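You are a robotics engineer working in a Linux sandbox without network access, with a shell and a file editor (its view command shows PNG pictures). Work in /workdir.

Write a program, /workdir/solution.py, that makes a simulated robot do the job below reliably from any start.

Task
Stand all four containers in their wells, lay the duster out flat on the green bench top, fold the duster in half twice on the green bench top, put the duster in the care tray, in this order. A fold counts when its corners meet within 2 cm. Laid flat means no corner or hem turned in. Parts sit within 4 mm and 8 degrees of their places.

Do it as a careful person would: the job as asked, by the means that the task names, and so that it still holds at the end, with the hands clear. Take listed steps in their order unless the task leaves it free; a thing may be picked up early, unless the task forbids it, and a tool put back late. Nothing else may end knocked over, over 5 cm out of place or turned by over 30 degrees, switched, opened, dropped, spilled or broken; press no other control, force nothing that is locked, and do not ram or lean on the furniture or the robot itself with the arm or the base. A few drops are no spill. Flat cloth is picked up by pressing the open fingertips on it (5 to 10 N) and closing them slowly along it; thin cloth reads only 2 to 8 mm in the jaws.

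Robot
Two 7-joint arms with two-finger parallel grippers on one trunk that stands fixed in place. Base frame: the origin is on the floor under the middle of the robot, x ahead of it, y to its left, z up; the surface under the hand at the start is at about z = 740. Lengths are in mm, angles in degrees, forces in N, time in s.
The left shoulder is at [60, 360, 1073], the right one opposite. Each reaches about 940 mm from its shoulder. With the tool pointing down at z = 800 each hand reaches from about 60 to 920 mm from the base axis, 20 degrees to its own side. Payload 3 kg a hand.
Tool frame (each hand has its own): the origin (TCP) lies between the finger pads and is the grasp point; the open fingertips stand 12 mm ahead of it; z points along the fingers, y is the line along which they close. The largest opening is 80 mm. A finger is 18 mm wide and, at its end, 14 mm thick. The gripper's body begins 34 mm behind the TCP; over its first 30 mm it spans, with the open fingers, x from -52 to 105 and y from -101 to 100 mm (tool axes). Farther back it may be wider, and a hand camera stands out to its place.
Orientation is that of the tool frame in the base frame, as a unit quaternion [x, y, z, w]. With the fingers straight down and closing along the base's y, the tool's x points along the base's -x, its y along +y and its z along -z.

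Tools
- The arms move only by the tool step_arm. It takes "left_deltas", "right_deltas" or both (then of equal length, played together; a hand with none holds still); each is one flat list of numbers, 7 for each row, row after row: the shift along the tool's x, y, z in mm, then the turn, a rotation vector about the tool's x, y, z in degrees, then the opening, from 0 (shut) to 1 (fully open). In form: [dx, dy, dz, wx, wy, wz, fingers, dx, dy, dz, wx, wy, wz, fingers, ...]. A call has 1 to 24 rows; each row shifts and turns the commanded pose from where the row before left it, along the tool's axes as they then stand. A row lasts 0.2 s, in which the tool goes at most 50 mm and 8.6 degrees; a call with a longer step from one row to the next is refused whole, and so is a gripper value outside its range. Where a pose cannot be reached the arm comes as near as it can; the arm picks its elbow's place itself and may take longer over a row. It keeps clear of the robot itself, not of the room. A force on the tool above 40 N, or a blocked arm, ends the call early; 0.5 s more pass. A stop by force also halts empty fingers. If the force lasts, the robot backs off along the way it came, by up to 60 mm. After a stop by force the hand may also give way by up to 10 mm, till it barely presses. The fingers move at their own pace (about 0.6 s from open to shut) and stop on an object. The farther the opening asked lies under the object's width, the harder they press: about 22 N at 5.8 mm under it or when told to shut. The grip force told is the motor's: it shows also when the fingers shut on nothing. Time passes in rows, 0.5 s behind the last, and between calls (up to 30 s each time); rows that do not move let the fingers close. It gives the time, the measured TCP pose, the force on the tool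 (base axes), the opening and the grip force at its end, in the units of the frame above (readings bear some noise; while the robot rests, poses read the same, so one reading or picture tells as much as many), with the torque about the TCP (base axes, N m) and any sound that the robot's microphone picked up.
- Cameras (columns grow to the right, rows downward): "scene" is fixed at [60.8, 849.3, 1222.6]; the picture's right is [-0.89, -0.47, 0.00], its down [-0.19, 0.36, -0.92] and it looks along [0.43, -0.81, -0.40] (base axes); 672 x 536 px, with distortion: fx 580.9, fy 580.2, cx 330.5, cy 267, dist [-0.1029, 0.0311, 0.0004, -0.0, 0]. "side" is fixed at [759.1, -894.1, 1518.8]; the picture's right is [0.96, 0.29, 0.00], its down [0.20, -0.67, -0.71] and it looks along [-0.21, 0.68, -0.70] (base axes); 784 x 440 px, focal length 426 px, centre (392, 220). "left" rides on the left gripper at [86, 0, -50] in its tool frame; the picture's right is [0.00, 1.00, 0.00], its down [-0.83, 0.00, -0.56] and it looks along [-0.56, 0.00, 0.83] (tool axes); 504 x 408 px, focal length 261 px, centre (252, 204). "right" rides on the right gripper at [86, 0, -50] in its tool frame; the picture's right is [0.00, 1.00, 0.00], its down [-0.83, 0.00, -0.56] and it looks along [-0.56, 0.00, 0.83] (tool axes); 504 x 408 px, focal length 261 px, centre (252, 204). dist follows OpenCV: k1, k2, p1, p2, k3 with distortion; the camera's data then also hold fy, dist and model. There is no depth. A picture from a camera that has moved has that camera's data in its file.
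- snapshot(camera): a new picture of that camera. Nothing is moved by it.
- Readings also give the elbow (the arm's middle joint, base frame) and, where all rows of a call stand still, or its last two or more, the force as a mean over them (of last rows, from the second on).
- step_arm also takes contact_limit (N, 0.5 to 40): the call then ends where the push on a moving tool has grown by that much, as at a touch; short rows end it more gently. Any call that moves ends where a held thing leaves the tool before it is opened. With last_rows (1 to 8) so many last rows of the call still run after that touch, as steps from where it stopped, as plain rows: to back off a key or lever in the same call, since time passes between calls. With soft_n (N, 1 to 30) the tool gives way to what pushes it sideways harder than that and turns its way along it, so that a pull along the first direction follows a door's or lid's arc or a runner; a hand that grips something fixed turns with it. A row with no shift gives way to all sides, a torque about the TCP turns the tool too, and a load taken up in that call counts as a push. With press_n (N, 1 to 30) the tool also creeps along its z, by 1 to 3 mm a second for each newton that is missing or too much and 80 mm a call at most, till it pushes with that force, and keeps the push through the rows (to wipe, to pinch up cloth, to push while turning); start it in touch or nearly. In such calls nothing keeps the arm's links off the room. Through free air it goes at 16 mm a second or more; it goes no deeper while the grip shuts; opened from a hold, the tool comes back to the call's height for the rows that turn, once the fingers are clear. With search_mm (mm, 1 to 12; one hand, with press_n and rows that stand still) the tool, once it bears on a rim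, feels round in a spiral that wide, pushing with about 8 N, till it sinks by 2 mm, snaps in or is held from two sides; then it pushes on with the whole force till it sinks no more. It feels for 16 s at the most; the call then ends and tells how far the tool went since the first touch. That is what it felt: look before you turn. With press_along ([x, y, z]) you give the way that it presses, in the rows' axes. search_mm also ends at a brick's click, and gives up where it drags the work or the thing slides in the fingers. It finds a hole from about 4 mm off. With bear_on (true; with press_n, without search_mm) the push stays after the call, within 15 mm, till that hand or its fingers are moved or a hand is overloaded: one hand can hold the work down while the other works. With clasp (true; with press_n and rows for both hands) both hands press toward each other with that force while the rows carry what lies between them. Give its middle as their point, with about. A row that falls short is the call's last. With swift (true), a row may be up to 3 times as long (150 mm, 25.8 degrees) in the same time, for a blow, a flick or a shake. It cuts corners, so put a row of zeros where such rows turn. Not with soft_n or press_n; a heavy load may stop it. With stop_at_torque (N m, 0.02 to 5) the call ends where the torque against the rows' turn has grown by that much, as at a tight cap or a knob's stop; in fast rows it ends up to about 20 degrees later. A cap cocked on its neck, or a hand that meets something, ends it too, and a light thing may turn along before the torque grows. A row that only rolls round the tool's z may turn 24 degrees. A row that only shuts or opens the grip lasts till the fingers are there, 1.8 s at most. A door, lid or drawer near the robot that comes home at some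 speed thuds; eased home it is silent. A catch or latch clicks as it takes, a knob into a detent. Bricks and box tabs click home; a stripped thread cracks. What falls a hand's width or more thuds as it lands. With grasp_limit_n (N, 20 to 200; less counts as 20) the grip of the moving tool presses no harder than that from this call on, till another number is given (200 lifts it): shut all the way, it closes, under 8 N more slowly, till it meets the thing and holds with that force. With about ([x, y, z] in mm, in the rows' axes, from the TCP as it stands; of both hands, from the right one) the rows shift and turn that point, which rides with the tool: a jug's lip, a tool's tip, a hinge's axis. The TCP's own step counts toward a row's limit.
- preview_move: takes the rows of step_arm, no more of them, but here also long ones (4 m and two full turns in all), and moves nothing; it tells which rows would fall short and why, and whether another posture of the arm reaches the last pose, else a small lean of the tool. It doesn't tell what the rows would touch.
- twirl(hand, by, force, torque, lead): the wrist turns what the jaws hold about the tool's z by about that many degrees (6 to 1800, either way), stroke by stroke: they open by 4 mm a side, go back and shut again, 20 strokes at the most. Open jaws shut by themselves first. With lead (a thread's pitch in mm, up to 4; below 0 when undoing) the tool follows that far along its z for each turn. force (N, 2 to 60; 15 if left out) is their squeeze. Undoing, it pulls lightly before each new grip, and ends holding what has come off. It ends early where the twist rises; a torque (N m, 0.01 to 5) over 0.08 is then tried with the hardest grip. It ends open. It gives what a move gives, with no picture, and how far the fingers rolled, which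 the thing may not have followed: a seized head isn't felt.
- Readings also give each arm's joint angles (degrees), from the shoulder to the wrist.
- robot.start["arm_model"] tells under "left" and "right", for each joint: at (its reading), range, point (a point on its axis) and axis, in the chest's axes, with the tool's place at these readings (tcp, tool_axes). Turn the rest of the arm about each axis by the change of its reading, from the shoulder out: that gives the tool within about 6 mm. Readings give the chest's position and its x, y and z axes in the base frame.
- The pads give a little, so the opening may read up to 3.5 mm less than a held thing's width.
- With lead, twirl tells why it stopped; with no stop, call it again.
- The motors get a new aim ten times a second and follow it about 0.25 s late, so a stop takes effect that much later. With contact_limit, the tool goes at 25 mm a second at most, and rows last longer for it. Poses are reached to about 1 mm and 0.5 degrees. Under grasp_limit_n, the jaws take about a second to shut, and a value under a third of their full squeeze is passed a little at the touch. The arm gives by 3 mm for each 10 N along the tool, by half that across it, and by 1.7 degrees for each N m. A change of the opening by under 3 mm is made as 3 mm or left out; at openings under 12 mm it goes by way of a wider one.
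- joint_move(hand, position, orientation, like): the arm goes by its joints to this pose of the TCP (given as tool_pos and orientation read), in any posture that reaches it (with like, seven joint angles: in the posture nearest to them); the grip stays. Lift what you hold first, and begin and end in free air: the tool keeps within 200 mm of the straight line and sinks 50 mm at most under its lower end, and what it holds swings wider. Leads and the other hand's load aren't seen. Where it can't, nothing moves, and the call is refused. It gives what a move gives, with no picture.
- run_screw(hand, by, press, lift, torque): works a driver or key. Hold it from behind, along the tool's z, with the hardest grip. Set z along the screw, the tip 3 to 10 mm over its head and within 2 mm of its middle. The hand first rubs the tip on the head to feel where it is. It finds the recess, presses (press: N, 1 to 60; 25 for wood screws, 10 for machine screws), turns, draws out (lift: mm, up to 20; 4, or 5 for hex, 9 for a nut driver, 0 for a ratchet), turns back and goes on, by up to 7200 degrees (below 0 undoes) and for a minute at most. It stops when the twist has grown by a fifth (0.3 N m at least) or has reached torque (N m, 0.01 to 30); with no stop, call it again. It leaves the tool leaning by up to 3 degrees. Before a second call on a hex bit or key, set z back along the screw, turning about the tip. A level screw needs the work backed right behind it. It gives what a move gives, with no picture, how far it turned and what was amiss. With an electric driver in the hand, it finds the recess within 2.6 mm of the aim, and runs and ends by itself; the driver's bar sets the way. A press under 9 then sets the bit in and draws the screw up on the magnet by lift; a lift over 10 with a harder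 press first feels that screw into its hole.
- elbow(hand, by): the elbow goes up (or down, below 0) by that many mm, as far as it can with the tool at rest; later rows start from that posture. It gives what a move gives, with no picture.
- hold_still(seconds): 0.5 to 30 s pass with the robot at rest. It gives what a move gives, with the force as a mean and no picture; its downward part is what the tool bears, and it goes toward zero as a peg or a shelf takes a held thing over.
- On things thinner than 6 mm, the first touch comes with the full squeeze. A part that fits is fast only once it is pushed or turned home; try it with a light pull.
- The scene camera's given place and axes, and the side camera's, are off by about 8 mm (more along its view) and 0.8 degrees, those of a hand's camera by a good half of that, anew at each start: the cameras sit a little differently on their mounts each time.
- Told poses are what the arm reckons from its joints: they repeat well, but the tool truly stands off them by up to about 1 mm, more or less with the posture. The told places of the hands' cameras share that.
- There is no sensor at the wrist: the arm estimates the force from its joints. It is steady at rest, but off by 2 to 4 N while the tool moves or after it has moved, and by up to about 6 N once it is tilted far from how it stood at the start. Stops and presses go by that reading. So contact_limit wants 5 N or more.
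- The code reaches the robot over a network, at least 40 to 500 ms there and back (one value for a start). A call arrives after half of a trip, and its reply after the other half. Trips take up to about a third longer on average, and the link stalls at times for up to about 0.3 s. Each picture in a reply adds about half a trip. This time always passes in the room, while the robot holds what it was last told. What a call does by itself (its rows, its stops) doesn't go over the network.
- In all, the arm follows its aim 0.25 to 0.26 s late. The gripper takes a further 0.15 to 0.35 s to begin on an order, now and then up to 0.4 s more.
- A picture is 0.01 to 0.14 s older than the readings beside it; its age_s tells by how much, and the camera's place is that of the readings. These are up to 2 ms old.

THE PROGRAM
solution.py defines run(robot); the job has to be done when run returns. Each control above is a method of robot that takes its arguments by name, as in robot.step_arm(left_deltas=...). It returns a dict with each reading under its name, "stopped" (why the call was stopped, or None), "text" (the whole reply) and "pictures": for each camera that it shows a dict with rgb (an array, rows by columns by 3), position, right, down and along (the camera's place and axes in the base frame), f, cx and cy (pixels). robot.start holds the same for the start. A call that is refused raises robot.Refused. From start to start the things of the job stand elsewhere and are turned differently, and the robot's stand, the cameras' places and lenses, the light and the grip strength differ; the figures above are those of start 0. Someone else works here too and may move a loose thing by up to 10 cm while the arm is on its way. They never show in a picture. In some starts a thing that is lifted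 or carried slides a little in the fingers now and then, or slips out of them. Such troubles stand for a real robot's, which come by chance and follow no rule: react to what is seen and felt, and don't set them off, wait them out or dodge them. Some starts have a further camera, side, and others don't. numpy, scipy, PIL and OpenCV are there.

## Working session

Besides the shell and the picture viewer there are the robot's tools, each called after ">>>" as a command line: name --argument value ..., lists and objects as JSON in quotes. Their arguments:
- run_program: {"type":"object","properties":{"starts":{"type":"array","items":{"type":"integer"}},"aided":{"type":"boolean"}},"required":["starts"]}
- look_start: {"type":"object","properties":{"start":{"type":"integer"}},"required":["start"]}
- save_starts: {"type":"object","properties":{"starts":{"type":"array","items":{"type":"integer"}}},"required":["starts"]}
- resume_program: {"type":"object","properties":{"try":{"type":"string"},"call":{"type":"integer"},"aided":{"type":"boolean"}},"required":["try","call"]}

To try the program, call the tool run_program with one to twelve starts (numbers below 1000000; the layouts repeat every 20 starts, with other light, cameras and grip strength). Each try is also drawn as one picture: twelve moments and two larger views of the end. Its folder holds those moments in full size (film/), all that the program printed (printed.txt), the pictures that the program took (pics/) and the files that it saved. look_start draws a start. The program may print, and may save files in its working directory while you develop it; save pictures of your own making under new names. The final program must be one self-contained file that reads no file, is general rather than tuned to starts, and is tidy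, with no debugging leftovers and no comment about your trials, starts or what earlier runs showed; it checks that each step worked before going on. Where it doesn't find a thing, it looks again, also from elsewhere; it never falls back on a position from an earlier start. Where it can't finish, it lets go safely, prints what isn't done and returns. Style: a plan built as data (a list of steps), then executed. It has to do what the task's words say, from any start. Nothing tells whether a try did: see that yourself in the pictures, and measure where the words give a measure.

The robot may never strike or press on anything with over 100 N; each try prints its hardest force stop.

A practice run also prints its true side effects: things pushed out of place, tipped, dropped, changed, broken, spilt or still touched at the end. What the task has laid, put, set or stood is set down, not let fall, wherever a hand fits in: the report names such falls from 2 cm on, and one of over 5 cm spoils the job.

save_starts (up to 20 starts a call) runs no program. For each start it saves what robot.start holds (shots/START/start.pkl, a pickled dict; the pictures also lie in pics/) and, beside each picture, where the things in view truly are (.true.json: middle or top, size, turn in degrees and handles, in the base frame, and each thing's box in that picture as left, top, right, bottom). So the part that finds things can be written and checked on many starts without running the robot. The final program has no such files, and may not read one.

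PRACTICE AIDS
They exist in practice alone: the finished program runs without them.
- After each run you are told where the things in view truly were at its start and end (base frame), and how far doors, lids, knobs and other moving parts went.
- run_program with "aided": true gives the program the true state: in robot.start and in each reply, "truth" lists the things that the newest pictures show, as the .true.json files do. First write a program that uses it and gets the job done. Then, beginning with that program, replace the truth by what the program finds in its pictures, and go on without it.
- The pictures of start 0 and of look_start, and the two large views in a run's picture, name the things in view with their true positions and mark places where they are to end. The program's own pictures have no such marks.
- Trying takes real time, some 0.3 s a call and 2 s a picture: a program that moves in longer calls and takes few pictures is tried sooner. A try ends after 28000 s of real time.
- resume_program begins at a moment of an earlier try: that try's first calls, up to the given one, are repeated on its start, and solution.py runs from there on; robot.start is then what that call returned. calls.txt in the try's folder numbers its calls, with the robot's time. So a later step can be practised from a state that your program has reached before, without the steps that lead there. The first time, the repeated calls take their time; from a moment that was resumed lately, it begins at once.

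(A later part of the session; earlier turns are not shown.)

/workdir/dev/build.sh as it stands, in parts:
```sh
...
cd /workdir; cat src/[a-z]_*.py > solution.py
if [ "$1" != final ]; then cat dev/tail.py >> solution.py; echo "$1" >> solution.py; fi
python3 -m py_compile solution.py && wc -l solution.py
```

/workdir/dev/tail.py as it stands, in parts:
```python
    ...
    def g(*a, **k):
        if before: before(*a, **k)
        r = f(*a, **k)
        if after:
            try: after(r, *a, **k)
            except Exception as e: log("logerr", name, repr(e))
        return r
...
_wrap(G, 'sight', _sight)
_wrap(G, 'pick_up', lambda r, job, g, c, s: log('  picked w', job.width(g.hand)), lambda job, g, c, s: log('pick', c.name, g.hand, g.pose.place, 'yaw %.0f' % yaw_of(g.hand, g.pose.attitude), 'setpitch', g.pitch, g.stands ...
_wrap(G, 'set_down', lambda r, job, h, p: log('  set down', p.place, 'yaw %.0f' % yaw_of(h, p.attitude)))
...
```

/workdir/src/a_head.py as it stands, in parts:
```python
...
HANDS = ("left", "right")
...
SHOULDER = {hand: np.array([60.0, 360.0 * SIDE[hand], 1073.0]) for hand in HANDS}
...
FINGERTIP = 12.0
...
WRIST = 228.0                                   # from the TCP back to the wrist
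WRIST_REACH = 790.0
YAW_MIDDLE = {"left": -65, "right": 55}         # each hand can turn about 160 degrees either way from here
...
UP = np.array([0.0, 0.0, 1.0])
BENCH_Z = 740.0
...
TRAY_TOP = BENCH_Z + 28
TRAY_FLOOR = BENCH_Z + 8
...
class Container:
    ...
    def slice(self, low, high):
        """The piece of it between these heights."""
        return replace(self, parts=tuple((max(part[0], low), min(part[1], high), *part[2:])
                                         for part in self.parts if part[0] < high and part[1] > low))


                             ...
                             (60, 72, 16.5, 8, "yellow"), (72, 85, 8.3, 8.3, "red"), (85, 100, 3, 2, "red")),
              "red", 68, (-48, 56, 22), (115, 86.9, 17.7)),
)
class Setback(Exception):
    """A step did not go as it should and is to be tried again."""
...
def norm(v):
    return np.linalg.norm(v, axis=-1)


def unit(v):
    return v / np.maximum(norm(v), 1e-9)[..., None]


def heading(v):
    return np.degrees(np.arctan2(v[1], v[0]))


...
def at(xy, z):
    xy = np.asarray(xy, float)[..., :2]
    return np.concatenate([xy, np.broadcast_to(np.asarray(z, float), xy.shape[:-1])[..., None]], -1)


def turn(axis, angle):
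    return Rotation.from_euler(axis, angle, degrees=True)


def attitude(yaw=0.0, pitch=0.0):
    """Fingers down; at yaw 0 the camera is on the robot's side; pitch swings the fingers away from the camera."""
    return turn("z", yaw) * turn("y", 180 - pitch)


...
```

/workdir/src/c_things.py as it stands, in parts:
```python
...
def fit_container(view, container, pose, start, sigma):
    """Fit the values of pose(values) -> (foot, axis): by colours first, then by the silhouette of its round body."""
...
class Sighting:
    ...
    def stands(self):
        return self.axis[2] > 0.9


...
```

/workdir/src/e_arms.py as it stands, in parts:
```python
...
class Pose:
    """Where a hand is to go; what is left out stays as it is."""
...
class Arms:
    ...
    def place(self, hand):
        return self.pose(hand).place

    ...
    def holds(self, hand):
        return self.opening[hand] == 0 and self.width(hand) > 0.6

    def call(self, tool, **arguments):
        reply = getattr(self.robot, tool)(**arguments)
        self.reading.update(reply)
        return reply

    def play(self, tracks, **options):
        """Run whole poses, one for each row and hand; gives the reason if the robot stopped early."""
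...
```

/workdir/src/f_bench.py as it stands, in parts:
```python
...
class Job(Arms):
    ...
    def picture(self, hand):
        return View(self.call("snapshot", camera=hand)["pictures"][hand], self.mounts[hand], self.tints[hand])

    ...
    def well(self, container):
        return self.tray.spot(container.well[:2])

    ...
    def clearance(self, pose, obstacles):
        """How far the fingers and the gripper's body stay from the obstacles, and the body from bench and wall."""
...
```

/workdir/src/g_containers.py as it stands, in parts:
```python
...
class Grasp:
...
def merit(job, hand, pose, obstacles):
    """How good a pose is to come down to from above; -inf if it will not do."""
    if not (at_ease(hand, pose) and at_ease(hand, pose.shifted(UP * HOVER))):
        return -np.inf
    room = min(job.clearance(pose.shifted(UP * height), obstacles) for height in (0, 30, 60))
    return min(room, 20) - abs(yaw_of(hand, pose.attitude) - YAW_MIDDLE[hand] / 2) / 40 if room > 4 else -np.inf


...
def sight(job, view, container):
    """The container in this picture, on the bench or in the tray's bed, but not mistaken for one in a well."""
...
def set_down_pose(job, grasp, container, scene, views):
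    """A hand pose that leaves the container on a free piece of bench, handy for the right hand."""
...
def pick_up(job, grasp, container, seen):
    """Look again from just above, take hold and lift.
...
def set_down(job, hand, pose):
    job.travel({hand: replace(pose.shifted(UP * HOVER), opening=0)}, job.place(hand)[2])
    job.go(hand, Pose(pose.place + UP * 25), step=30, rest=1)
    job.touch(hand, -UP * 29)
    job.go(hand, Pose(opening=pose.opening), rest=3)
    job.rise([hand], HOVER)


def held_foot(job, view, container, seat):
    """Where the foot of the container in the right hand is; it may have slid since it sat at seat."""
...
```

```bash
cd /workdir; cat src/f_bench.py src/g_containers.py
```

```text
# ---------------------------------------------------------------- knowing the bench

def camera_pose(camera, yaw, pitch):
    rotation = attitude(yaw, pitch)
    return Pose(np.array(camera, float) - rotation.apply(CAMERA_ON_TOOL), rotation, FULL_OPENING)


class Job(Arms):
    """The arms, and what they have seen and done so far."""

    def __init__(self, robot):
        super().__init__(robot)
        self.mounts = {hand: np.zeros(6) for hand in HANDS}
        self.tints = dict.fromkeys(HANDS)
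        self.front = self.end = self.tray = self.duster_at = self.packet_angle = None
        self.stowed = []

    def picture(self, hand):
        return View(self.call("snapshot", camera=hand)["pictures"][hand], self.mounts[hand], self.tints[hand])

    def viewpoint(self, hand, xy, height=420, yaw=0):
        """A pose from which the camera has xy in the middle of its free view, from as nearly above as can be."""
        back = unit(SHOULDER[hand][:2] - xy)
        for distance in range(0, 600, 10):
            slant = np.degrees(np.arctan2(-distance * back @ towards(yaw), height))
            pose = camera_pose(at(xy + back * distance, BENCH_Z + height), yaw, slant - 22)
            if reaches(hand, pose) and pose.place[0] < self.wall - 200:
                break
        return pose

    def look(self, hand, xy, height=420):
        self.travel({hand: self.viewpoint(hand, np.array(xy, float), height)}, rest=1)
        return self.picture(hand)

    def look_with_both(self, poses):
        self.travel(poses, rest=1)
        return {hand: self.picture(hand) for hand in HANDS}

    def track_tray(self, view):
        """Update the tray's pose from this picture; gives how far it is from where it was thought to be."""
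        known = self.tray
        wells = [container.well for container in CONTAINERS if container not in self.stowed]
        tray, share = fit_tray(view, known, wells)
        if share < 0.45:
            rough = rough_tray(view, (*known.middle - 330, *known.middle + 330), known.angle + np.arange(-40, 41, 4))
            tray, share = fit_tray(view, rough, wells) if rough else (None, 0)
        if share < 0.3:
            raise Setback("the tray is not in sight")
        self.tray = tray
        return norm(tray.spot(TRAY_CORNERS) - known.spot(TRAY_CORNERS)).max()

    def see_tray(self):
        for shift in (0, 120, -120):
            try:
                view = self.look("right", self.tray.middle + [0, shift], 360)
                self.track_tray(view)
                return view
            except Setback as setback:
                trouble = setback
        raise trouble

    def see_duster(self, hand=None, z=BENCH_Z + 2):
        """The duster's outline; the camera follows it up until all of it is in the picture."""
        others = [np.array([self.front + 250, y]) for y in (self.middle_y(260), self.end - 150, self.tray.middle[1])]
        cloth = None
        for height in (420, 440, 460, 460, 460):
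            looker = hand or ("left" if self.duster_at[1] > 40 else "right")
            if not hand:
                self.park(OTHER[looker])
            view = self.look(looker, self.duster_at, height)
            try:
                cloth = Cloth(view, z)
            except Setback:
                self.duster_at = others[0]
                others = others[1:] + others[:1]
                continue
            self.duster_at = (cloth.outline.min(0) + cloth.outline.max(0)) / 2
            if cloth.whole or height == 460:
                return cloth
        raise Setback("the duster is not in sight")

    def middle_y(self, room, least=0.0):
        """Where to work: before the robot's middle, but with so much room to the tray."""
        return max(least, self.tray.spot(TRAY_CORNERS)[:, 1].max() + room)

    def well(self, container):
        return self.tray.spot(container.well[:2])

    def obstacles(self, sightings=()):
        """Points on the tray, on the containers in it, and on the sighted ones, given as (container, sighting)."""
        rim = np.linspace(TRAY_CORNERS, np.roll(TRAY_CORNERS, 1, 0), 50).reshape(-1, 2)
        block = np.stack(np.meshgrid(np.arange(80, 150, 8), np.arange(-120, 121, 8)), -1).reshape(-1, 2)
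        points = [at(self.tray.spot(np.vstack([rim, rim * 0.93, block])), TRAY_TOP)]
        placed = [(container, at(self.well(container), TRAY_FLOOR), UP) for container in self.stowed]
        for container, foot, axis in placed + [(container, seen.foot, seen.axis) for container, seen in sightings]:
            points += [rings(foot, axis, np.linspace(*part[:2], 4), np.linspace(*part[2:4], 4), 16)[0].reshape(-1, 3)
                       for part in container.parts]
        return np.vstack(points)

    def clearance(self, pose, obstacles):
        """How far the fingers and the gripper's body stay from the obstacles, and the body from bench and wall."""
        inner = pose.opening / 2
        boxes = np.array([BODY, [[-9, inner, -34], [9, inner + 18, FINGERTIP]], [[-9, -inner - 18, -34], [9, -inner, FINGERTIP]]])
        local = pose.attitude.inv().apply(obstacles - pose.place)
        gaps = norm(np.maximum(np.maximum(boxes[:, :1] - local, local - boxes[:, 1:]), 0))
        corners = pose.place + pose.attitude.apply(list(product(*BODY.T)))
        return min(gaps.min(), self.wall - 8 - corners[:, 0].max(), corners[:, 2].min() - BENCH_Z)

    def let_go(self):
        """Set down whatever the hands hold, gently, and take them out of the way."""
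        holding = [hand for hand in HANDS if self.holds(hand)]
        cloth = [hand for hand in holding if self.width(hand) < 15]
        if cloth:
            self.play(self.tracks({hand: [Pose(at(self.place(hand), min(self.place(hand)[2], TRAY_TOP + 20)))] for hand in cloth}, 30, 0))
        for hand in holding:
            if hand not in cloth:
                self.touch(hand, at([0, 0], BENCH_Z + 14 - self.place(hand)[2]))
            self.play(self.tracks({hand: [Pose(opening=min(self.width(hand) + 24, FULL_OPENING))]}, 30, 2))
        for hand in HANDS:
            self.park(hand)


def survey(job):
    """Find the bench's edges and the tray, and learn from several views of them how the hand cameras sit."""
    views = job.look_with_both({hand: camera_pose([400, SIDE[hand] * 260, 1160], 0, -22) for hand in HANDS})
    bench = np.vstack([bench_pixels(view) for view in views.values()])
    if len(bench) < 20000:
        raise Setback("the bench is not in sight")
    front, end = np.percentile(bench[:, 0], 0.2), np.percentile(bench[:, 1], 99.8)

    views = job.look_with_both({hand: job.viewpoint(hand, np.array([front + 220, y])) for hand, y in (("left", end - 200), ("right", -330))})
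    job.tints = {hand: view.tint for hand, view in views.items()}
    job.wall = np.percentile(bench_pixels(views["left"])[:, 0], 99.7)
    tray = rough_tray(views["right"], (front - 30, -800, job.wall, 100), range(-24, 25, 4))
    if tray is None:
        raise Setback("the tray is not in sight")
    tray = fit_tray(views["right"], tray, [container.well for container in CONTAINERS])[0]

    lanes = {"left": max(end - 140, 200), "right": min(tray.middle[1] + 60, -200)}
    shots = [views]
    for inward, z, yaw in SURVEY_VIEWS:
        shots.append(job.look_with_both({hand: camera_pose([min(front + inward, 720 if yaw < 0 else 620), y, z], -SIDE[hand] * yaw, -22)
                                         for hand, y in lanes.items()}))
    fits = {hand: fit_mount([views[hand] for views in shots], front, end, tray) for hand in HANDS}
    job.mounts = {hand: fit[0] for hand, fit in fits.items()}
    job.front, job.end = np.mean([fit[1] for fit in fits.values()]), fits["left"][2]
    job.tray = tray
    job.track_tray(shots[0]["right"])
    job.duster_at = np.array([job.front + 250, job.middle_y(200)])


# ---------------------------------------------------------------- standing the containers in their wells

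@dataclass
class Grasp:
    hand: str
    pose: Pose
    pitch: float            # the hand's pitch when it sets the container down
    stands: bool            # whether the container will stand then
    merit: float


def at_ease(hand, pose):
    """Whether the arm gets there without stretching, folding up or twisting its wrist to the stop."""
    wrist = pose.place - pose.attitude.apply([0, 0, WRIST])
    return (380 < norm(wrist - SHOULDER[hand]) < WRIST_REACH - 10 and wrist[0] > 200 and SIDE[hand] * wrist[1] > -290
            and abs(yaw_of(hand, pose.attitude) - YAW_MIDDLE[hand]) < 140)


def merit(job, hand, pose, obstacles):
    """How good a pose is to come down to from above; -inf if it will not do."""
    if not (at_ease(hand, pose) and at_ease(hand, pose.shifted(UP * HOVER))):
        return -np.inf
    room = min(job.clearance(pose.shifted(UP * height), obstacles) for height in (0, 30, 60))
    return min(room, 20) - abs(yaw_of(hand, pose.attitude) - YAW_MIDDLE[hand] / 2) / 40 if room > 4 else -np.inf


def grasps(job, container, scene):
    """The ways to take hold of a container that keep clear of everything else, the best first."""
    seen = scene[container]
    obstacles = job.obstacles(item for item in scene.items() if item[0] != container)
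    opening = 2 * container.radius + 24
    if seen.stands:
        place = seen.foot + UP * container.grip_height
        options = [(Pose(place, attitude(yaw, pitch), opening), pitch, True, -pitch)
                   for pitch in (0, 12, 21, 29) for yaw in range(0, 360, 15)]
    else:
        pitch, along, height = container.lying_grip
        level = seen.foot[2] - container.radius
        options = [(Pose(at(seen.foot + seen.axis * along, level + height), attitude(heading(seen.axis), pitch), opening),
                    pitch + 90, True, 30)]
        middle = at(seen.foot + seen.axis * 30, level + max(container.radius, 15))
        options += [(Pose(middle, attitude(heading(seen.axis) + half), opening), 0, False, 0) for half in (0, 180)]
    found = [Grasp(hand, pose, pitch, stands, bonus + merit(job, hand, pose, obstacles) + 12 * (hand == "right"))
             for hand in HANDS for pose, pitch, stands, bonus in options]
    return sorted((grasp for grasp in found if grasp.merit > -np.inf), key=lambda grasp: -grasp.merit)


def sight(job, view, container):
    """The container in this picture, on the bench or in the tray's bed, but not mistaken for one in a well."""
    seen = find_container(view, container)
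    if seen and job.tray.distance(seen.foot) == 0:
        seen = find_container(view, container, TRAY_FLOOR)
    if seen and any(norm(job.well(other) - seen.foot[:2]) < 30 for other in job.stowed):
        return None
    return seen


def see_containers(job, wanted):
    """Where the containers that are still out stand or lie, and the pictures that this took."""
    missing = [container for container in CONTAINERS if container not in job.stowed]
    scene, views = {}, []
    middle, edge = job.middle_y(200), job.end - 200
    for hand, inward, y in (("left", 250, edge), ("left", 100, edge), ("right", 250, middle), ("left", 420, edge),
                            ("right", 200, job.tray.middle[1]), ("right", 420, middle), ("right", 80, middle)):
        job.park(OTHER[hand])
        views.append(job.look(hand, [job.front + inward, y], 440))
        for container in missing:
            seen = sight(job, views[-1], container)
            if seen and (container not in scene or seen.match > scene[container].match):
                scene[container] = seen
        sure = [container for container in scene if scene[container].match > 0.65]
        if wanted in sure and (len(sure) == len(missing) or len(views) > 2):
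            break
    if wanted not in scene:
        raise Setback(f"the {wanted.name} is not in sight")
    return scene, views


def set_down_pose(job, grasp, container, scene, views):
    """A hand pose that leaves the container on a free piece of bench, handy for the right hand."""
    seen, hand = scene[container], grasp.hand
    others = [item for item in scene.items() if item[0] != container]
    obstacles = job.obstacles(others)
    foot_in_hand, axis_in_hand = grasp.pose.attitude.inv().apply([seen.foot - grasp.pose.place, seen.axis])
    spots = np.array(list(product(np.arange(job.front + 70, job.wall - 130, 20), np.arange(-200, job.end - 70, 20))))
    ring = np.array([radius * towards(angle) for radius in (0, 20, 38, 55) for angle in range(0, 360, 30)])
    free = np.zeros(len(spots))
    for view in views:
        pixels = view.project(at(spots[:, None] + ring, BENCH_Z))
        free = np.maximum(free, ((view.sample(view.masks["bench"], pixels) > 0.5) & view.shows(pixels)).mean(1))
    gap = np.min([job.tray.distance(spots)] + [norm(spots - other.foot[:2]) for _, other in others], 0)
    stretch = np.maximum(norm(spots - SHOULDER["right"][:2]) - 680, 0)
    worth = 600 * free + np.minimum(gap, 140) - stretch - norm(spots - [job.front + 170, 50]) / 10
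    for spot in spots[np.argsort(-worth)][:60]:
        poses = []
        for yaw in range(0, 360, 15):
            rotation = attitude(yaw, grasp.pitch)
            axis = rotation.apply(axis_in_hand)
            foot = at(spot, BENCH_Z) if grasp.stands else at(spot, BENCH_Z + container.radius) - axis * 30
            outward = abs(wrap(yaw - heading(spot - SHOULDER[hand][:2]))) < 50
            if (grasp.pitch < 20 or outward) and (grasp.stands or abs(heading(axis) - 75) < 20):
                poses.append(Pose(foot - rotation.apply(foot_in_hand), rotation, grasp.pose.opening))
        merits = [merit(job, hand, pose, obstacles) for pose in poses]
        if max(merits, default=-np.inf) > -np.inf:
            return poses[np.argmax(merits)]
    raise Setback(f"there is no free place for the {container.name}")


def pick_up(job, grasp, container, seen):
    """Look again from just above, take hold and lift.

    Gives the pose in which the hand closed, and where the camera saw the container's foot then, in tool axes.
    """
    hand = grasp.hand
    job.park(OTHER[hand])
    job.travel({hand: grasp.pose.shifted(UP * HOVER)}, rest=1)
    close = sight(job, job.picture(hand), container)
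    if close is None or norm(close.foot - seen.foot) > 20 or close.axis @ seen.axis < 0.95:
        raise Setback(f"the {container.name} is not where it was")
    swing = turn("z", 0 if seen.stands else heading(close.axis) - heading(seen.axis))
    pose = Pose(close.foot + swing.apply(grasp.pose.place - seen.foot), swing * grasp.pose.attitude, grasp.pose.opening)
    job.go(hand, pose.shifted(UP * 65), step=30)
    if job.touch(hand, pose.place - job.place(hand), 9) and norm(job.place(hand) - pose.place) > 5:
        raise Setback(f"something is in the way of the {container.name}")
    job.go(hand, Pose(opening=0), rest=1)
    if abs(job.width(hand) - 2 * container.radius) > 4:
        job.go(hand, Pose(opening=pose.opening), rest=2)
        raise Setback(f"the fingers missed the {container.name}")
    foot, closed = close.foot, job.pose(hand)
    if close.stands:
        foot = at(fit_container(job.picture(hand), container, lambda xy: (at(xy, foot[2]), UP), foot[:2], [2, 2])[0], foot[2])
    job.go(hand, Pose(at(pose.place, CARRY_Z + container.grip_height)), step=25)
    return pose, closed.attitude.inv().apply(foot - closed.place)


def set_down(job, hand, pose):
    job.travel({hand: replace(pose.shifted(UP * HOVER), opening=0)}, job.place(hand)[2])
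    job.go(hand, Pose(pose.place + UP * 25), step=30, rest=1)
    job.touch(hand, -UP * 29)
    job.go(hand, Pose(opening=pose.opening), rest=3)
    job.rise([hand], HOVER)


def held_foot(job, view, container, seat):
    """Where the foot of the container in the right hand is; it may have slid since it sat at seat."""
    hand = job.pose("right")
    foot, axis = hand.place + hand.attitude.apply(seat), hand.attitude.apply(-UP)
    slid, match = fit_container(view, container, lambda slid: (foot - axis * slid[0], axis), [0], [8])
    if match < 0.5:
        raise Setback(f"the {container.name} does not sit right in the fingers")
    return foot - axis * slid[0]


def insert(job, container, seat):
    """Bring the container over its well, aim by a picture that shows both, and feel it down to the bottom."""
    for _ in range(3):
        above = Pose(at(job.well(container), CARRY_Z + container.grip_height), attitude(job.tray.angle + 90), 0)
        job.travel({"right": above}, above.place[2], rest=1)
        view = job.picture("right")
        if job.track_tray(view) < 10:
            break
    for height in (30, 12, 12):
        shift = at(job.well(container), TRAY_TOP + height) - held_foot(job, view, container, seat)
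        aim = Pose(job.place("right") + shift, above.attitude)
        job.go("right", aim, step=25, rest=2)
        if norm(shift[:2]) < 5 and height < 30:
            break
        view = job.picture("right")
        job.track_tray(view)
    bottom = aim.place[2] - height - (TRAY_TOP - TRAY_FLOOR)
    job.touch("right", at(aim.place, bottom - 6) - job.place("right"))
    if job.place("right")[2] > bottom + 6:
        job.play({"right": [job.pose("right")] * 6}, press_n=8, search_mm=5)
        if job.place("right")[2] < bottom + 16:
            job.play({"right": [job.pose("right")] * 8}, press_n=8, soft_n=3)
    if job.place("right")[2] > bottom + 6 or not job.holds("right"):
        job.go("right", Pose(at(job.place("right"), above.place[2])), step=25)
        raise Setback(f"the {container.name} did not go into its well")
    job.go("right", Pose(opening=2 * container.radius + 16), rest=3)
    job.go("right", Pose(above.place), Pose(attitude=above.attitude, opening=FULL_OPENING), step=30, rest=1)


def stands_in_well(job, view, container):
    depth = TRAY_TOP - TRAY_FLOOR
    showing = replace(container, parts=tuple((max(part[0], depth), *part[1:]) for part in container.parts))
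    return colour_match(view, showing, at(job.well(container), TRAY_FLOOR + job.tray.lift), UP) > 0.4


def stow(job, container):
    """Stand one container in its well; first right it, bring it near or move a neighbour away, as needed."""
    for _ in range(6):
        scene, views = see_containers(job, container)
        nearest = sorted(scene, key=lambda other: norm(scene[other].foot - scene[container].foot))
        taken, options = next(((other, options) for other in nearest if (options := grasps(job, other, scene))), (None, None))
        if taken is None:
            raise Setback(f"there is no room to take the {container.name}")
        direct = [grasp for grasp in options if grasp.hand == "right" and grasp.stands and grasp.pitch == 0]
        if taken == container and direct:
            break
        pose = set_down_pose(job, options[0], taken, scene, views)
        pick_up(job, options[0], taken, scene[taken])
        set_down(job, options[0].hand, pose)
    else:
        raise Setback(f"the {container.name} could not be brought within reach")

    origin, seat = pick_up(job, direct[0], container, scene[container])
    for tries_left in (1, 0):
        try:
            insert(job, container, seat)
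            break
        except Setback:
            if not job.holds("right"):
                raise
            if not tries_left:
                set_down(job, "right", origin)
                raise
    if not stands_in_well(job, job.picture("right"), container):
        raise Setback(f"the {container.name} is not seen in its well")
    job.stowed.append(container)
```

```bash
cd /workdir; cat src/h_duster.py src/i_plan.py
```

```text
# ---------------------------------------------------------------- laying the duster flat

def pinch_pose(job, hand, spot, ridge):
    z = BENCH_Z + (20 if job.tray.distance(spot) > 0 else 36)
    return leaning(hand, Pose(at(spot, z), attitude(wrap(heading(ridge), -65 * SIDE[hand], 180)), PINCH_OPENING))


def can_pinch(job, spots):
    poses = {hand: pinch_pose(job, hand, *spot) for hand, spot in spots.items()}
    return all(pose.attitude.apply(-UP)[2] > 0.99 and pose.place[0] > job.front + 12 and SIDE[hand] * pose.place[1] > -260
               and job.clearance(pose, job.obstacles()) > 6 for hand, pose in poses.items())


def pinch(job, spots):
    """Pinch up a ridge of cloth with each hand, hand -> (spot, direction of the ridge), and lift it a little."""
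    if not can_pinch(job, spots):
        raise Setback("there is no room to pinch the duster there")
    poses = {hand: pinch_pose(job, hand, *spot) for hand, spot in spots.items()}
    job.travel({hand: leaning(hand, pose.shifted(UP * HOVER)) for hand, pose in poses.items()})
    job.move({hand: [pose.shifted(UP * 15), pose] for hand, pose in poses.items()}, step=30, rest=1)
    job.shut_pressing(spots, 8)
    job.rise(spots, 24, step=8)
    keep_hold(job, spots)


def keep_hold(job, hands):
    if not all(job.holds(hand) for hand in hands):
        raise Setback("the duster is not between the fingers")


def release(job, hands, opening=48):
    job.move({hand: [Pose(opening=opening)] for hand in hands}, rest=1, slack=np.inf)
    job.rise(hands, HOVER, step=25)


def abreast(middle, span, z, angle=0, tilt=0, lean=0):
    """Both hands side by side, their cameras outward; tilt swings the fingers ahead, lean toward each other."""
    return {hand: leaning(hand, Pose(at(middle + towards(angle + 90) * SIDE[hand] * span / 2, z),
                                     turn("z", angle) * turn("y", -tilt) * attitude(-90 * SIDE[hand], lean))) for hand in HANDS}


def move_abreast(job, stations, **options):
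    job.move({hand: [station[hand] for station in stations] for hand in HANDS}, **options)


def trail(job, hand):
    """Let the duster hang from one hand and draw it out along the bench, so that its lowest corner trails."""
    side = SIDE[hand]
    x = job.front + 120
    y = side * (360 - min(np.sqrt(735 ** 2 - (x - 60) ** 2), 590 if hand == "right" else 360 - job.middle_y(60, -np.inf)))
    end = np.array([x + 60, y + side * 450])
    near_tray = job.tray.distance(end) < 70
    if job.tray.distance(end) < 130:
        end[0] = min(end[0], job.well(CONTAINERS[-1])[0] - 145)
    rotation = attitude(-90 * side)
    job.go(hand, Pose(at(job.place(hand), 900)), leaning(hand, Pose(np.array([x, y, 1165]), rotation)), step=35, rest=2)
    way = [[x + 5, y + side * 30, 1130], at(end - [10, side * 70], 808 if near_tray else 800), at(end, 800 if near_tray else 785)]
    job.go(hand, *(leaning(hand, Pose(np.array(place), rotation)) for place in way), step=25)
    keep_hold(job, [hand])
    job.duster_at = end - [40, side * 200]
    return Cloth(job.look(OTHER[hand], end - [40, side * 310]))


def lay(job, way):
    """Hang the duster between the hands and draw it over the bench, away from the robot (way 1) or toward it (-1)."""
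    span = norm(job.place("left") - job.place("right")) - 3
    hem = np.array([job.front + (30 if way < 0 else CLOTH_SIDE + np.interp(job.front, (400, 490), (50, 28))), job.middle_y(260)])

    def stations(*stops):
        return [abreast(hem - [way * behind, 0], span, BENCH_Z + height) for behind, height in stops]

    job.rise(HANDS, 100)
    move_abreast(job, stations((370, 295)), step=30, rest=3)
    keep_hold(job, HANDS)
    move_abreast(job, stations((345, 270), (140, 65), (105, 45)), step=22, rest=1)
    move_abreast(job, stations((107, 32), (115, 18)), step=5, rest=1)
    job.duster_at = hem - [way * CLOTH_SIDE / 2, 0]


def smooth_off(job, way):
    """Pull the held hem out along the bench, and stroke the pinched ridges flat while letting go."""
    for force, rows, slide, openings in ((5, 8, (3, 7), (0, 0)), (6, 11, (2, 8), (0, 72))):
        shares = np.interp(range(rows), slide, (0, 1))
        job.play({hand: [replace(job.pose(hand).shifted([way * 40 * share, 0, 0]), opening=np.interp(share, (0, 1), openings))
                         for share in shares] for hand in HANDS}, press_n=force)
    release(job, HANDS, 72)


def hem_grips(job, cloth):
    """Where both hands take the best whole hem that runs across the bench, and which way to lay the duster then."""
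    for _, first, second in cloth.hems():
        along = unit(second - first)
        inward = across(along) * (PINCH_OPENING / 2 + 8)
        ends = sorted((first + along * 14 + inward, second - along * 14 + inward), key=lambda spot: -spot[1])
        spots = {hand: (cloth.pinch_spot(spot, along), along) for hand, spot in zip(HANDS, ends)}
        if abs(along[1]) > 0.55 and can_pinch(job, spots):
            return spots, -np.sign(inward[0])
    return None


def tip_grip(job, cloth):
    """A hand and where it pinches the duster at a tip that sticks out, a corner if one shows."""
    reach = norm(cloth.outline - cloth.middle) + np.random.default_rng(int(job.reading["clock"])).uniform(0, 20, len(cloth.outline))
    reach[cloth.corners()] += 40
    for tip in cloth.outline[np.argsort(-reach)[::3]]:
        ridge = unit(cloth.middle - tip)
        for hand in sorted(HANDS, key=lambda hand: -SIDE[hand] * (tip[1] - 40)):
            if can_pinch(job, {hand: (tip + ridge * 30, ridge)}):
                spots = {hand: (cloth.pinch_spot(tip + ridge * 20, ridge), ridge)}
                if can_pinch(job, spots):
                    return hand, spots
    raise Setback("there is no room to pinch the duster")


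def draw_out(job, cloth):
    """Get hold of a corner and draw the duster out along its diagonal; gives the hand, the outline and the trailing tip."""
    hand, spots = tip_grip(job, cloth)
    job.park(OTHER[hand])
    pinch(job, spots)
    for _ in range(4):
        cloth = trail(job, hand)
        held = job.place(hand)[:2]
        tip = cloth.farthest(norm(cloth.outline - held))
        if norm(tip - held) > 345:
            return hand, cloth, tip
        ridge = unit(held - tip)
        pinch(job, {OTHER[hand]: (cloth.pinch_spot(tip + ridge * 20, ridge), ridge)})
        release(job, [hand])
        job.park(hand)
        hand = OTHER[hand]
    raise Setback("no corner of the duster was found")


def bring_out_hem(job, cloth):
    """From a heap to a duster that shows a whole hem."""
    hand, cloth, tip = draw_out(job, cloth)
    other, held = OTHER[hand], job.place(hand)[:2]
    on_hems = cloth.outline[abs(norm(cloth.outline - tip) - 135) < 2]
    spot = on_hems[on_hems[:, 0].argmax()]
    ridge = unit(spot - held)
    pinch(job, {other: (cloth.pinch_spot(spot, ridge), ridge)})
    lay(job, 1)
    release(job, [other])

    cloth, held = Cloth(job.look(other, job.duster_at + [0, SIDE[other] * 110])), job.place(hand)[:2]
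    corner = cloth.farthest(-cloth.outline[:, 0] - 100 * (abs(norm(cloth.outline - held) - 295) > 40))
    ridge = unit(held - corner)
    if hem_grips(job, cloth) is None and SIDE[hand] * ridge[1] > 0.3:
        inward = across(ridge) * np.sign(across(ridge) @ (cloth.middle - corner))
        pinch(job, {other: (cloth.pinch_spot(corner + ridge * 14 + inward * 40, ridge), ridge)})
        lay(job, 1)
        release(job, HANDS)
    else:
        release(job, [hand])


def flatten(job):
    lifts = 0
    for _ in range(10):
        cloth = job.see_duster()
        if cloth.lies_flat():
            return
        grips = hem_grips(job, cloth)
        if grips and lifts < 3:
            lifts += 1
            pinch(job, grips[0])
            lay(job, grips[1])
            smooth_off(job, grips[1])
        else:
            lifts = 0
            bring_out_hem(job, cloth)
    raise Setback("the duster will not lie flat")


# ---------------------------------------------------------------- folding the duster

def see_strip(job):
    cloth = job.see_duster()
    for box in (cloth.box(0), cloth.box(90)):
        if box.measures(CLOTH_SIDE, CLOTH_SIDE / 2, 7) and box.stray < 9 and box.blunt < 9:
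            return box
    raise Unfolded("the duster is not neatly folded in half")


def see_packet(job, z=BENCH_Z + 4):
    box = job.see_duster("right", z).box(job.packet_angle)
    if not (box.measures(CLOTH_SIDE / 2 + 2, CLOTH_SIDE / 2 + 2, 13) and box.stray < 11 and box.blunt < 14):
        raise Unfolded("the duster is not neatly folded in four")
    return box


def fold_in_half(job):
    """Lift the duster by its middle line, let both halves hang over the bench's edge, and draw them back onto it."""
    cloth = job.see_duster()
    if not cloth.lies_flat():
        raise Unfolded("the duster no longer lies flat")
    near_right, far_right, far_left, near_left = cloth.box(0).corners
    ends = {"left": (near_left + far_left) / 2, "right": (near_right + far_right) / 2}
    ridge = unit(ends["left"] - ends["right"])
    pinch(job, {hand: (ends[hand] - ridge * SIDE[hand] * 13, ridge) for hand in HANDS})
    span, y = norm(job.place("left") - job.place("right")), job.middle_y(260)

    def stations(*stops):
        return [abreast(np.array([job.front + inward, y]), span, BENCH_Z + height) for inward, height in stops]

    job.rise(HANDS, BENCH_Z + 177 - job.place("left")[2])
    move_abreast(job, stations((-35, 177), (-35, 117)), step=30, rest=1)
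    keep_hold(job, HANDS)
    move_abreast(job, stations((75, 107), (175, 38), (215, 22)), step=25, rest=1)
    job.move({hand: [Pose(opening=36)] for hand in HANDS}, rest=1)
    move_abreast(job, stations((227, 70)), step=15)
    job.duster_at = np.array([job.front + 140, y])
    see_strip(job)


def slide(job, box, middle, angle, grips, z, force):
    """Slide the duster to this middle and angle under open fingertips; grips: hand -> (offset, yaw) on the duster."""
    def pose(hand, share):
        turned = box.angle + (angle - box.angle) * share
        place = at(box.middle + (middle - box.middle) * share, z) + turn("z", turned).apply(at(grips[hand][0], 0))
        return Pose(place, attitude(turned + grips[hand][1]), PINCH_OPENING)

    job.travel({hand: pose(hand, 0).shifted(UP * 90) for hand in grips})
    job.move({hand: [pose(hand, 0)] for hand in grips}, step=35, rest=1)
    job.play({hand: [pose(hand, share) for share in np.interp(range(24), (7, 23), (0, 1))] for hand in grips}, press_n=force)
    job.rise(grips, 90)
    job.duster_at = middle


def scoop(job, hands, tip_height):
    """Take the hems that overhang the bench's edge, with one finger under them; hands: hand -> (y, upright attitude)."""
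    tilt = turn("y", -SCOOP_TILT)

    def pose(hand, inward, height, width=FULL_OPENING, opening=FULL_OPENING):
        lower_fingertip = np.array([job.front + inward, hands[hand][0], BENCH_Z + height])
        return Pose(lower_fingertip + tilt.apply([width / 2, 0, FINGERTIP]), tilt * hands[hand][1], opening)

    job.move({hand: [Pose(np.array([job.front + 10, y, BENCH_Z + 110]), rotation, FULL_OPENING),
                     pose(hand, -35, 50), pose(hand, -35, -19)] for hand, (y, rotation) in hands.items()}, step=30, rest=1)
    job.move({hand: [pose(hand, -17, -19), pose(hand, -3, 2), pose(hand, 1, tip_height)] for hand in hands}, step=6, rest=1)
    for _ in range(3):
        width, rows = min(job.width(hand) for hand in hands), np.arange(11)
        closing = list(zip(np.interp(rows, (1, 9), (width, 3)), np.interp(rows, (-1, 7), (width, 0))))
        if not job.play({hand: [pose(hand, 1, tip_height, *widths) for widths in closing] for hand in hands}):
            break
    keep_hold(job, hands)


def line_up_strip(job):
    """Turn the strip to point away from the robot, its open side to the left and its near end over the edge."""
    for _ in range(5):
        box, y = see_strip(job), job.middle_y(190)
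        overhang = job.front - box.corners[[0, 3], 0].mean()
        if abs(box.angle) < 2.5 and abs(overhang - STRIP_OVERHANG) < 3 and abs(box.middle[1] - y) < 30:
            return box
        grips = {hand: (SIDE[hand] * np.array([110, 52]), -180 * (hand == "left")) for hand in HANDS}
        slide(job, box, np.array([job.front + box.lengths.mean() / 2 - STRIP_OVERHANG, y]), 0, grips, BENCH_Z + 19, 5)
    raise Setback("the folded duster could not be lined up")


def fold_again(job):
    """Take the strip's near end with both hands, carry it over, and lay it on the far end."""
    near_right, far_right, far_left, near_left = line_up_strip(job).corners
    y, span = (near_left[1] + near_right[1]) / 2, 134

    def stations(*stops):
        return [abreast(np.array([job.front + inward, y]), span, BENCH_Z + height, tilt=tilt, lean=8) for inward, height, tilt in stops]

    job.travel(abreast(np.array([job.front + 60, y]), 320, BENCH_Z + 160, lean=8))
    scoop(job, {hand: (y + SIDE[hand] * span / 2, attitude(-90 * SIDE[hand], 8)) for hand in HANDS}, 7)
    move_abreast(job, stations((10, 75, 15), (55, 110, 10), (135, 120, 0), (166, 110, 0), (196, 92, 0)), step=20, rest=1)
    keep_hold(job, HANDS)

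    corners = {}
    for hand in HANDS:
        cloth = Cloth(job.picture(hand), BENCH_Z + 3)
        corners[hand] = cloth.farthest(cloth.outline @ [1, SIDE[hand]] - 1000 * (cloth.outline[:, 0] < job.place(hand)[0] + 30))
    hem = corners["left"] - corners["right"]
    angle = heading(hem) - 90
    if abs(norm(hem) - CLOTH_SIDE / 2) > 20 or abs(angle) > 15:
        raise Unfolded("the duster's far end does not lie straight")
    middle = (corners["left"] + corners["right"]) / 2
    move_abreast(job, [abreast(middle - towards(angle) * short, span, BENCH_Z + height, angle, lean=8)
                       for short, height in ((61, 75), (39, 48), (31, 30))], step=15, rest=1)
    job.move({hand: [Pose(opening=FULL_OPENING)] for hand in HANDS}, rest=3)
    job.rise(HANDS, 90, step=20)
    move_abreast(job, [abreast(np.array([job.front + 160, y]), 320, BENCH_Z + 160, lean=8)])
    job.park("left")
    job.duster_at, job.packet_angle = middle - [CLOTH_SIDE / 4, 0], 0
    see_packet(job)


def line_up_packet(job):
    """Turn the folded duster so that the side with all four hems overhangs the bench's edge."""
    for _ in range(5):
        box, y = see_packet(job), job.middle_y(220)
        overhang = job.front - box.corners[[2, 3], 0].mean()
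        if abs(box.angle - 90) < 4 and abs(overhang - PACKET_OVERHANG) < 3.5 and abs(box.middle[1] - y) < 30:
            return box
        goal = np.array([job.front + box.widths.mean() / 2 - PACKET_OVERHANG, y])
        slide(job, box, goal, 90, {"right": (np.zeros(2), -90)}, BENCH_Z + 24, 4)
        job.packet_angle = 90
    raise Setback("the folded duster could not be lined up")


def lay_in_tray(job):
    """Take the folded duster by its hems, draw it over the tray's rim and let it down on the bed."""
    job.park("left")
    job.see_tray()
    box, offset = line_up_packet(job), 30
    y, upright = box.corners[[2, 3], 1].mean() + offset, attitude(-90)
    job.travel({"right": Pose(np.array([job.front + 10, y, BENCH_Z + 120]), upright, FULL_OPENING)})
    scoop(job, {"right": (y, upright)}, 10)

    def pose(xy, height, angle, tilt=SCOOP_TILT):
        return Pose(at(xy, BENCH_Z + height), turn("z", angle) * turn("y", -tilt) * upright)

    def over_tray(sideways, height, tilt=SCOOP_TILT):
        return pose(job.tray.spot(TRAY_BED + [-offset, sideways]), height, job.tray.angle + 90, tilt)

    job.go("right", pose([job.front, y], 60, 0), pose([job.front + 20, y - 40], 85, 25), pose([job.front + 80, y - 120], 95, 65),
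           over_tray(160, 95), step=20, rest=1)
    job.track_tray(job.picture("right"))
    job.go("right", over_tray(0, 85), over_tray(-40, 60), over_tray(-55, 38, 15), step=20, rest=1)
    keep_hold(job, ["right"])
    job.go("right", Pose(opening=56), rest=2)
    job.rise(["right"], 100, step=20)
    job.duster_at = job.tray.spot(TRAY_BED)
    box = see_packet(job, TRAY_FLOOR + 4)
    if abs(job.tray.local(box.corners) - TRAY_BED).max() > TRAY_BED_HALF:
        raise Unfolded("the duster does not lie within the tray")


def withdraw(job):
    view = job.see_tray()
    astray = [container.name for container in CONTAINERS if not stands_in_well(job, view, container)]
    for hand in HANDS:
        job.park(hand)
    if astray:
        raise Setback("not seen in the wells: " + ", ".join(astray))


# ---------------------------------------------------------------- the plan

@dataclass(frozen=True)
class Step:
    what: str
    do: Callable            # does the step and checks it; raises Setback if it did not work
    tries: int = 4


FLATTEN = Step("lay the duster flat", flatten, 20)
PLAN = [
    Step("survey the bench", survey, 2),
    *(Step(f"stand the {container.name} in its well", partial(stow, container=container), 6) for container in CONTAINERS),
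    FLATTEN,
    Step("fold the duster in half", fold_in_half, 6),
    Step("fold the duster in half again", fold_again, 6),
    Step("put the duster in the tray", lay_in_tray, 5),
    Step("check the wells and take the hands away", withdraw, 1),
]


def run(robot):
    job, setbacks, index = Job(robot), Counter(), 0
    while index < len(PLAN):
        step = PLAN[index]
        try:
            step.do(job)
            print(f"done: {step.what}")
            index += 1
        except (Setback, robot.Refused) as trouble:
            print(f"setback in '{step.what}': {trouble}")
            with suppress(Setback, robot.Refused):
                job.let_go()
            setbacks[step] += 1
            if setbacks[step] >= step.tries:
                print("not done: " + "; ".join(step.what for step in PLAN[index:]))
                return
            if isinstance(trouble, Unfolded):
                index = PLAN.index(FLATTEN)
```

```bash
cd /workdir; python3 - <<'EOF'
import re
def sub(path, old, new, cnt=1):
    s=open(path).read(); assert s.count(old)>=1, (path, old); open(path,'w').write(s.replace(old,new) if cnt==0 else s.replace(old,new,cnt))
A,E,F,G='src/a_head.py','src/e_arms.py','src/f_bench.py','src/g_containers.py'
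sub(A,'"red", 68, (-48','"red", 84, (-48')
sub(A,'WRIST_REACH = 790.0','WRIST_REACH = 795.0')
sub(F,'self.width(hand) < 15]','self.width(hand) < 9]')
sub(F,'''        holding = [hand for hand in HANDS if self.holds(hand)]
''','''        self.call("hold_still", seconds=0.5)
        self.play({hand: [self.pose(hand)] * 5 for hand in HANDS})
        holding = [hand for hand in HANDS if self.holds(hand)]
''')
sub(F,'''        self.call("hold_still", seconds=0.5)
''','')
sub(G,'''    pitch: float            # the hand's pitch when it sets the container down
    stands: bool            # whether the container will stand then
    merit: float
''','''    width: float
    landing: Rotation       # the hand's attitude, but for its yaw, when it sets the container down
    stands: bool            # whether the container will stand then
    merit: float

    @property
    def upright(self):
        return self.stands and self.landing.apply(-UP)[2] > 0.999
''')
s=open(G).read()
a=s.index('def grasps('); b=s.index('def sight(')
s=s[:a]+'''def standing_grips(container, seen):
    """(pose, width, landing attitude, stands then, bonus) for a container that stands."""
    width = 2 * container.slice(container.grip_height - FINGERTIP, container.height).radius
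    for pitch, yaw in product((0, 12, 21, 29), range(0, 360, 15)):
        yield Pose(seen.foot + UP * container.grip_height, attitude(yaw, pitch), width + 24), width, attitude(0, pitch), True, -pitch


def lying_grips(container, seen):
    """The same for one that lies: a grip that will stand it up, and others that can only move it."""
    width, level, yaw = 2 * container.radius, seen.foot[2] - container.radius, heading(seen.axis)
    pitch, along, height = container.lying_grip
    yield Pose(at(seen.foot + seen.axis * along, level + height), attitude(yaw, pitch), width + 24), width, attitude(0, pitch + 90), True, 40
    fingertips = list(product((-9, 9), (-width / 2 - 22, width / 2 + 22), [FINGERTIP]))
    for half, pitch, roll, along in product((0, 180), (-26, -14, 0, 9, 18), (-16, -8, 0, 8, 16), (18, 30, 42)):
        landing = attitude(0, pitch) * turn("x", roll)
        back = max(2.5 - container.radius - landing.apply(fingertips)[:, 2].min(), 0) / landing.apply(-UP)[2]
        rotation = turn("z", yaw + half) * landing
        if back < 9:
            pose = Pose(seen.foot + seen.axis * along - rotation.apply(UP * back), rotation, width + 16)
            yield pose, width, landing, False, -np.hypot(pitch, roll) - abs(along - 30) / 3


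def grasps(job, container, scene):
    """The ways to take hold of a container that keep clear of everything else, the best first."""
    seen = scene[container]
    obstacles = job.obstacles(item for item in scene.items() if item[0] != container)
    body = job.obstacles([(container, seen)])[len(job.obstacles()):]
    found = [Grasp(hand, pose, *rest, bonus + merit(job, hand, pose, obstacles) + 12 * (hand == "right") + job.chance.uniform(0, 1))
             for pose, *rest, bonus in (standing_grips if seen.stands else lying_grips)(container, seen)
             if rest[-1] or job.clearance(pose, body) > 2 for hand in HANDS]
    return sorted((grasp for grasp in found if grasp.merit > -np.inf), key=lambda grasp: -grasp.merit)


'''+s[b:]
a=s.index('    for spot in spots[np.argsort(-worth)][:60]:'); b=s.index('def pick_up(')
s=s[:a]+'''    for spot in spots[np.argsort(-worth)][:min(250, np.sum((free > 0.95) & (gap > 50)))]:
        poses = []
        for yaw in range(0, 360, 15):
            rotation = turn("z", yaw) * grasp.landing
            axis, fingers = rotation.apply([axis_in_hand, UP])
            foot = at(spot, BENCH_Z) if grasp.stands else at(spot, BENCH_Z + container.radius) - axis * 30
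            outward = fingers[2] < -0.94 or unit(fingers[:2]) @ unit(spot - SHOULDER[hand][:2]) > 0.5
            if outward and (grasp.stands or abs(heading(axis) - 75) < 25 or abs(heading(axis) + 75) < 25):
                poses.append(Pose(foot - rotation.apply(foot_in_hand), rotation, grasp.pose.opening))
        merits = [merit(job, hand, pose, obstacles) for pose in poses]
        if max(merits, default=-np.inf) > -np.inf:
            return poses[np.argmax(merits)]
    return None


def shift(job, container, options, scene, views):
    """Move the container to a free piece of bench, standing it up if the grip allows."""
    for grasp in options[:6]:
        pose = set_down_pose(job, grasp, container, scene, views)
        if pose:
            pick_up(job, grasp, container, scene[container])
            set_down(job, grasp.hand, pose)
            return
    raise Setback(f"there is no free place for the {container.name}")


'''+s[b:]
s=s.replace('''    if abs(job.width(hand) - 2 * container.radius) > 4:''','''    if abs(job.width(hand) - grasp.width) > 4:''')
s=s.replace('''        foot = at(fit_container(job.picture(hand), container, lambda xy''','''        foot = at(fit_container(job.picture(hand), container.slice(0, 28), lambda xy''')
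s=s.replace('''fit_container(view, container, lambda slid:''','''fit_container(view, container.slice(0, 28), lambda slid:''')
s=s.replace('''    depth = TRAY_TOP - TRAY_FLOOR
    showing = replace(container, parts=tuple((max(part[0], depth), *part[1:]) for part in container.parts))
''','''    showing = container.slice(TRAY_TOP - TRAY_FLOOR, container.height)
''')
s=s.replace('''grasp.hand == "right" and grasp.stands and grasp.pitch == 0]''','''grasp.hand == "right" and grasp.upright]''')
s=s.replace('''        pose = set_down_pose(job, options[0], taken, scene, views)
        pick_up(job, options[0], taken, scene[taken])
        set_down(job, options[0].hand, pose)
''','''        shift(job, taken, options, scene, views)
''')
s=s.replace('''        shift = at(job.well(container), TRAY_TOP + height) - held_foot(job, view, container, seat)
        aim = Pose(job.place("right") + shift, above.attitude)''','''        offset = at(job.well(container), TRAY_TOP + height) - held_foot(job, view, container, seat)
        aim = Pose(job.place("right") + offset, above.attitude)''').replace('if norm(shift[:2]) < 5','if norm(offset[:2]) < 5')
s=s.replace('''Pose(opening=2 * container.radius + 16), rest=3)''','''Pose(opening=job.width("right") + 17), rest=3)''')
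open(G,'w').write(s)
sub(F,'''        self.stowed = []
''','''        self.stowed = []
        self.chance = np.random.default_rng(0)      # varies a choice, so that a second try differs from the first
''')
sub('src/h_duster.py','np.random.default_rng(int(job.reading["clock"])).uniform','job.chance.uniform')
sub('dev/tail.py',"'setpitch', g.pitch,","'lean %.0f' % np.degrees(np.arccos(-g.pose.attitude.apply(UP)[2])),")
EOF
grep -n "top = max" -A14 src/c_things.py; cat dev/m.py dev/grid.py; ls runs | tail -12
```

```text
155:    top = max(part[1] for part in container.parts if part[3] > container.radius - 1)
156-    heights = np.linspace(0, top, 16)
157-
158-    def outline(values, seen_at=None):
159-        foot, axis = pose(values if seen_at is None else seen_at)
160-        points, spokes = rings(foot, axis, heights, [container.radius] * len(heights), 72)
161-        facing = np.sum((view.place - points[0]) * spokes, -1) > 0
162-        keep = np.zeros(points.shape[:2], bool)
163-        keep[:, facing != np.roll(facing, 1)] = True
164-        keep[0, facing] = True
165-        keep[-1, ~facing] = top == container.height
166-        points, spokes = rings(*pose(values), heights, [container.radius] * len(heights), 72)
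167-        return points[keep], (points + spokes)[keep]
168-
169-    return snap_to_edges(view, outline, rough.x, sigma, (3, 2), view.find_edges)[0], -rough.fun
import glob
exec(compile(''.join(open(f).read() for f in sorted(glob.glob('/workdir/src/[a-z]_*.py'))),'main','exec'))
from data import *
np.set_printoptions(precision=2,suppress=True,linewidth=200)
def rundir(run,start): return glob.glob(f'/workdir/runs/{run:03d}_start{start}')[0]
def shot(run,start,n,raw=False):
    d=rundir(run,start); p,h,M,T,truth=pickle.load(open(f'{d}/s{n:03d}.pkl','rb')); p['rgb']=np.array(Image.open(f'{d}/s{n:03d}.png'))
    v=View(p,M[h],T[h]); v.hand=h; v.truth={t['name']+('_top' if 'top' in t else ''):t for t in truth or []}; return v
import sys,glob,os
from PIL import Image, ImageDraw
# usage: grid.py run ncols scale pattern...
run=sorted(glob.glob('/workdir/runs/'+sys.argv[1]+'*'))[-1]; n=int(sys.argv[2]); sc=float(sys.argv[3])
fs=[]
for p in sys.argv[4:]:
    f=sorted(glob.glob(f'{run}/pics/{p}*.png')) or sorted(glob.glob(f'{run}/{p}*.png')) or sorted(glob.glob(f'{run}/{p}*.jpg'))
    fs+=[x for x in f if not (os.path.basename(x).startswith('000_') and not p.startswith('000'))]
ims=[]; Image.new("RGB",(8,8)).save("/workdir/dev/v.png")
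for f in fs:
    im=Image.open(f).convert('RGB'); k=sc*408/im.height; im=im.resize((int(im.width*k),int(im.height*k)),Image.LANCZOS); ImageDraw.Draw(im).text((4,4),os.path.basename(f)[:-4],fill=(255,0,0)); ims.append(im)
rows=[ims[i:i+n] for i in range(0,len(ims),n)]
M=Image.new('RGB',(max(sum(i.width for i in r) for r in rows),sum(r[0].height for r in rows)))
y=0
for r in rows:
    x=0
    for im in r: M.paste(im,(x,y)); x+=im.width
    y+=r[0].height
M.save('/workdir/dev/v.png'); print(M.size,len(ims))
062_start11
062_start3
063_start0
063_start1
063_start10
063_start13
063_start15
063_start18
063_start2
063_start4
063_start6
063_start8
```

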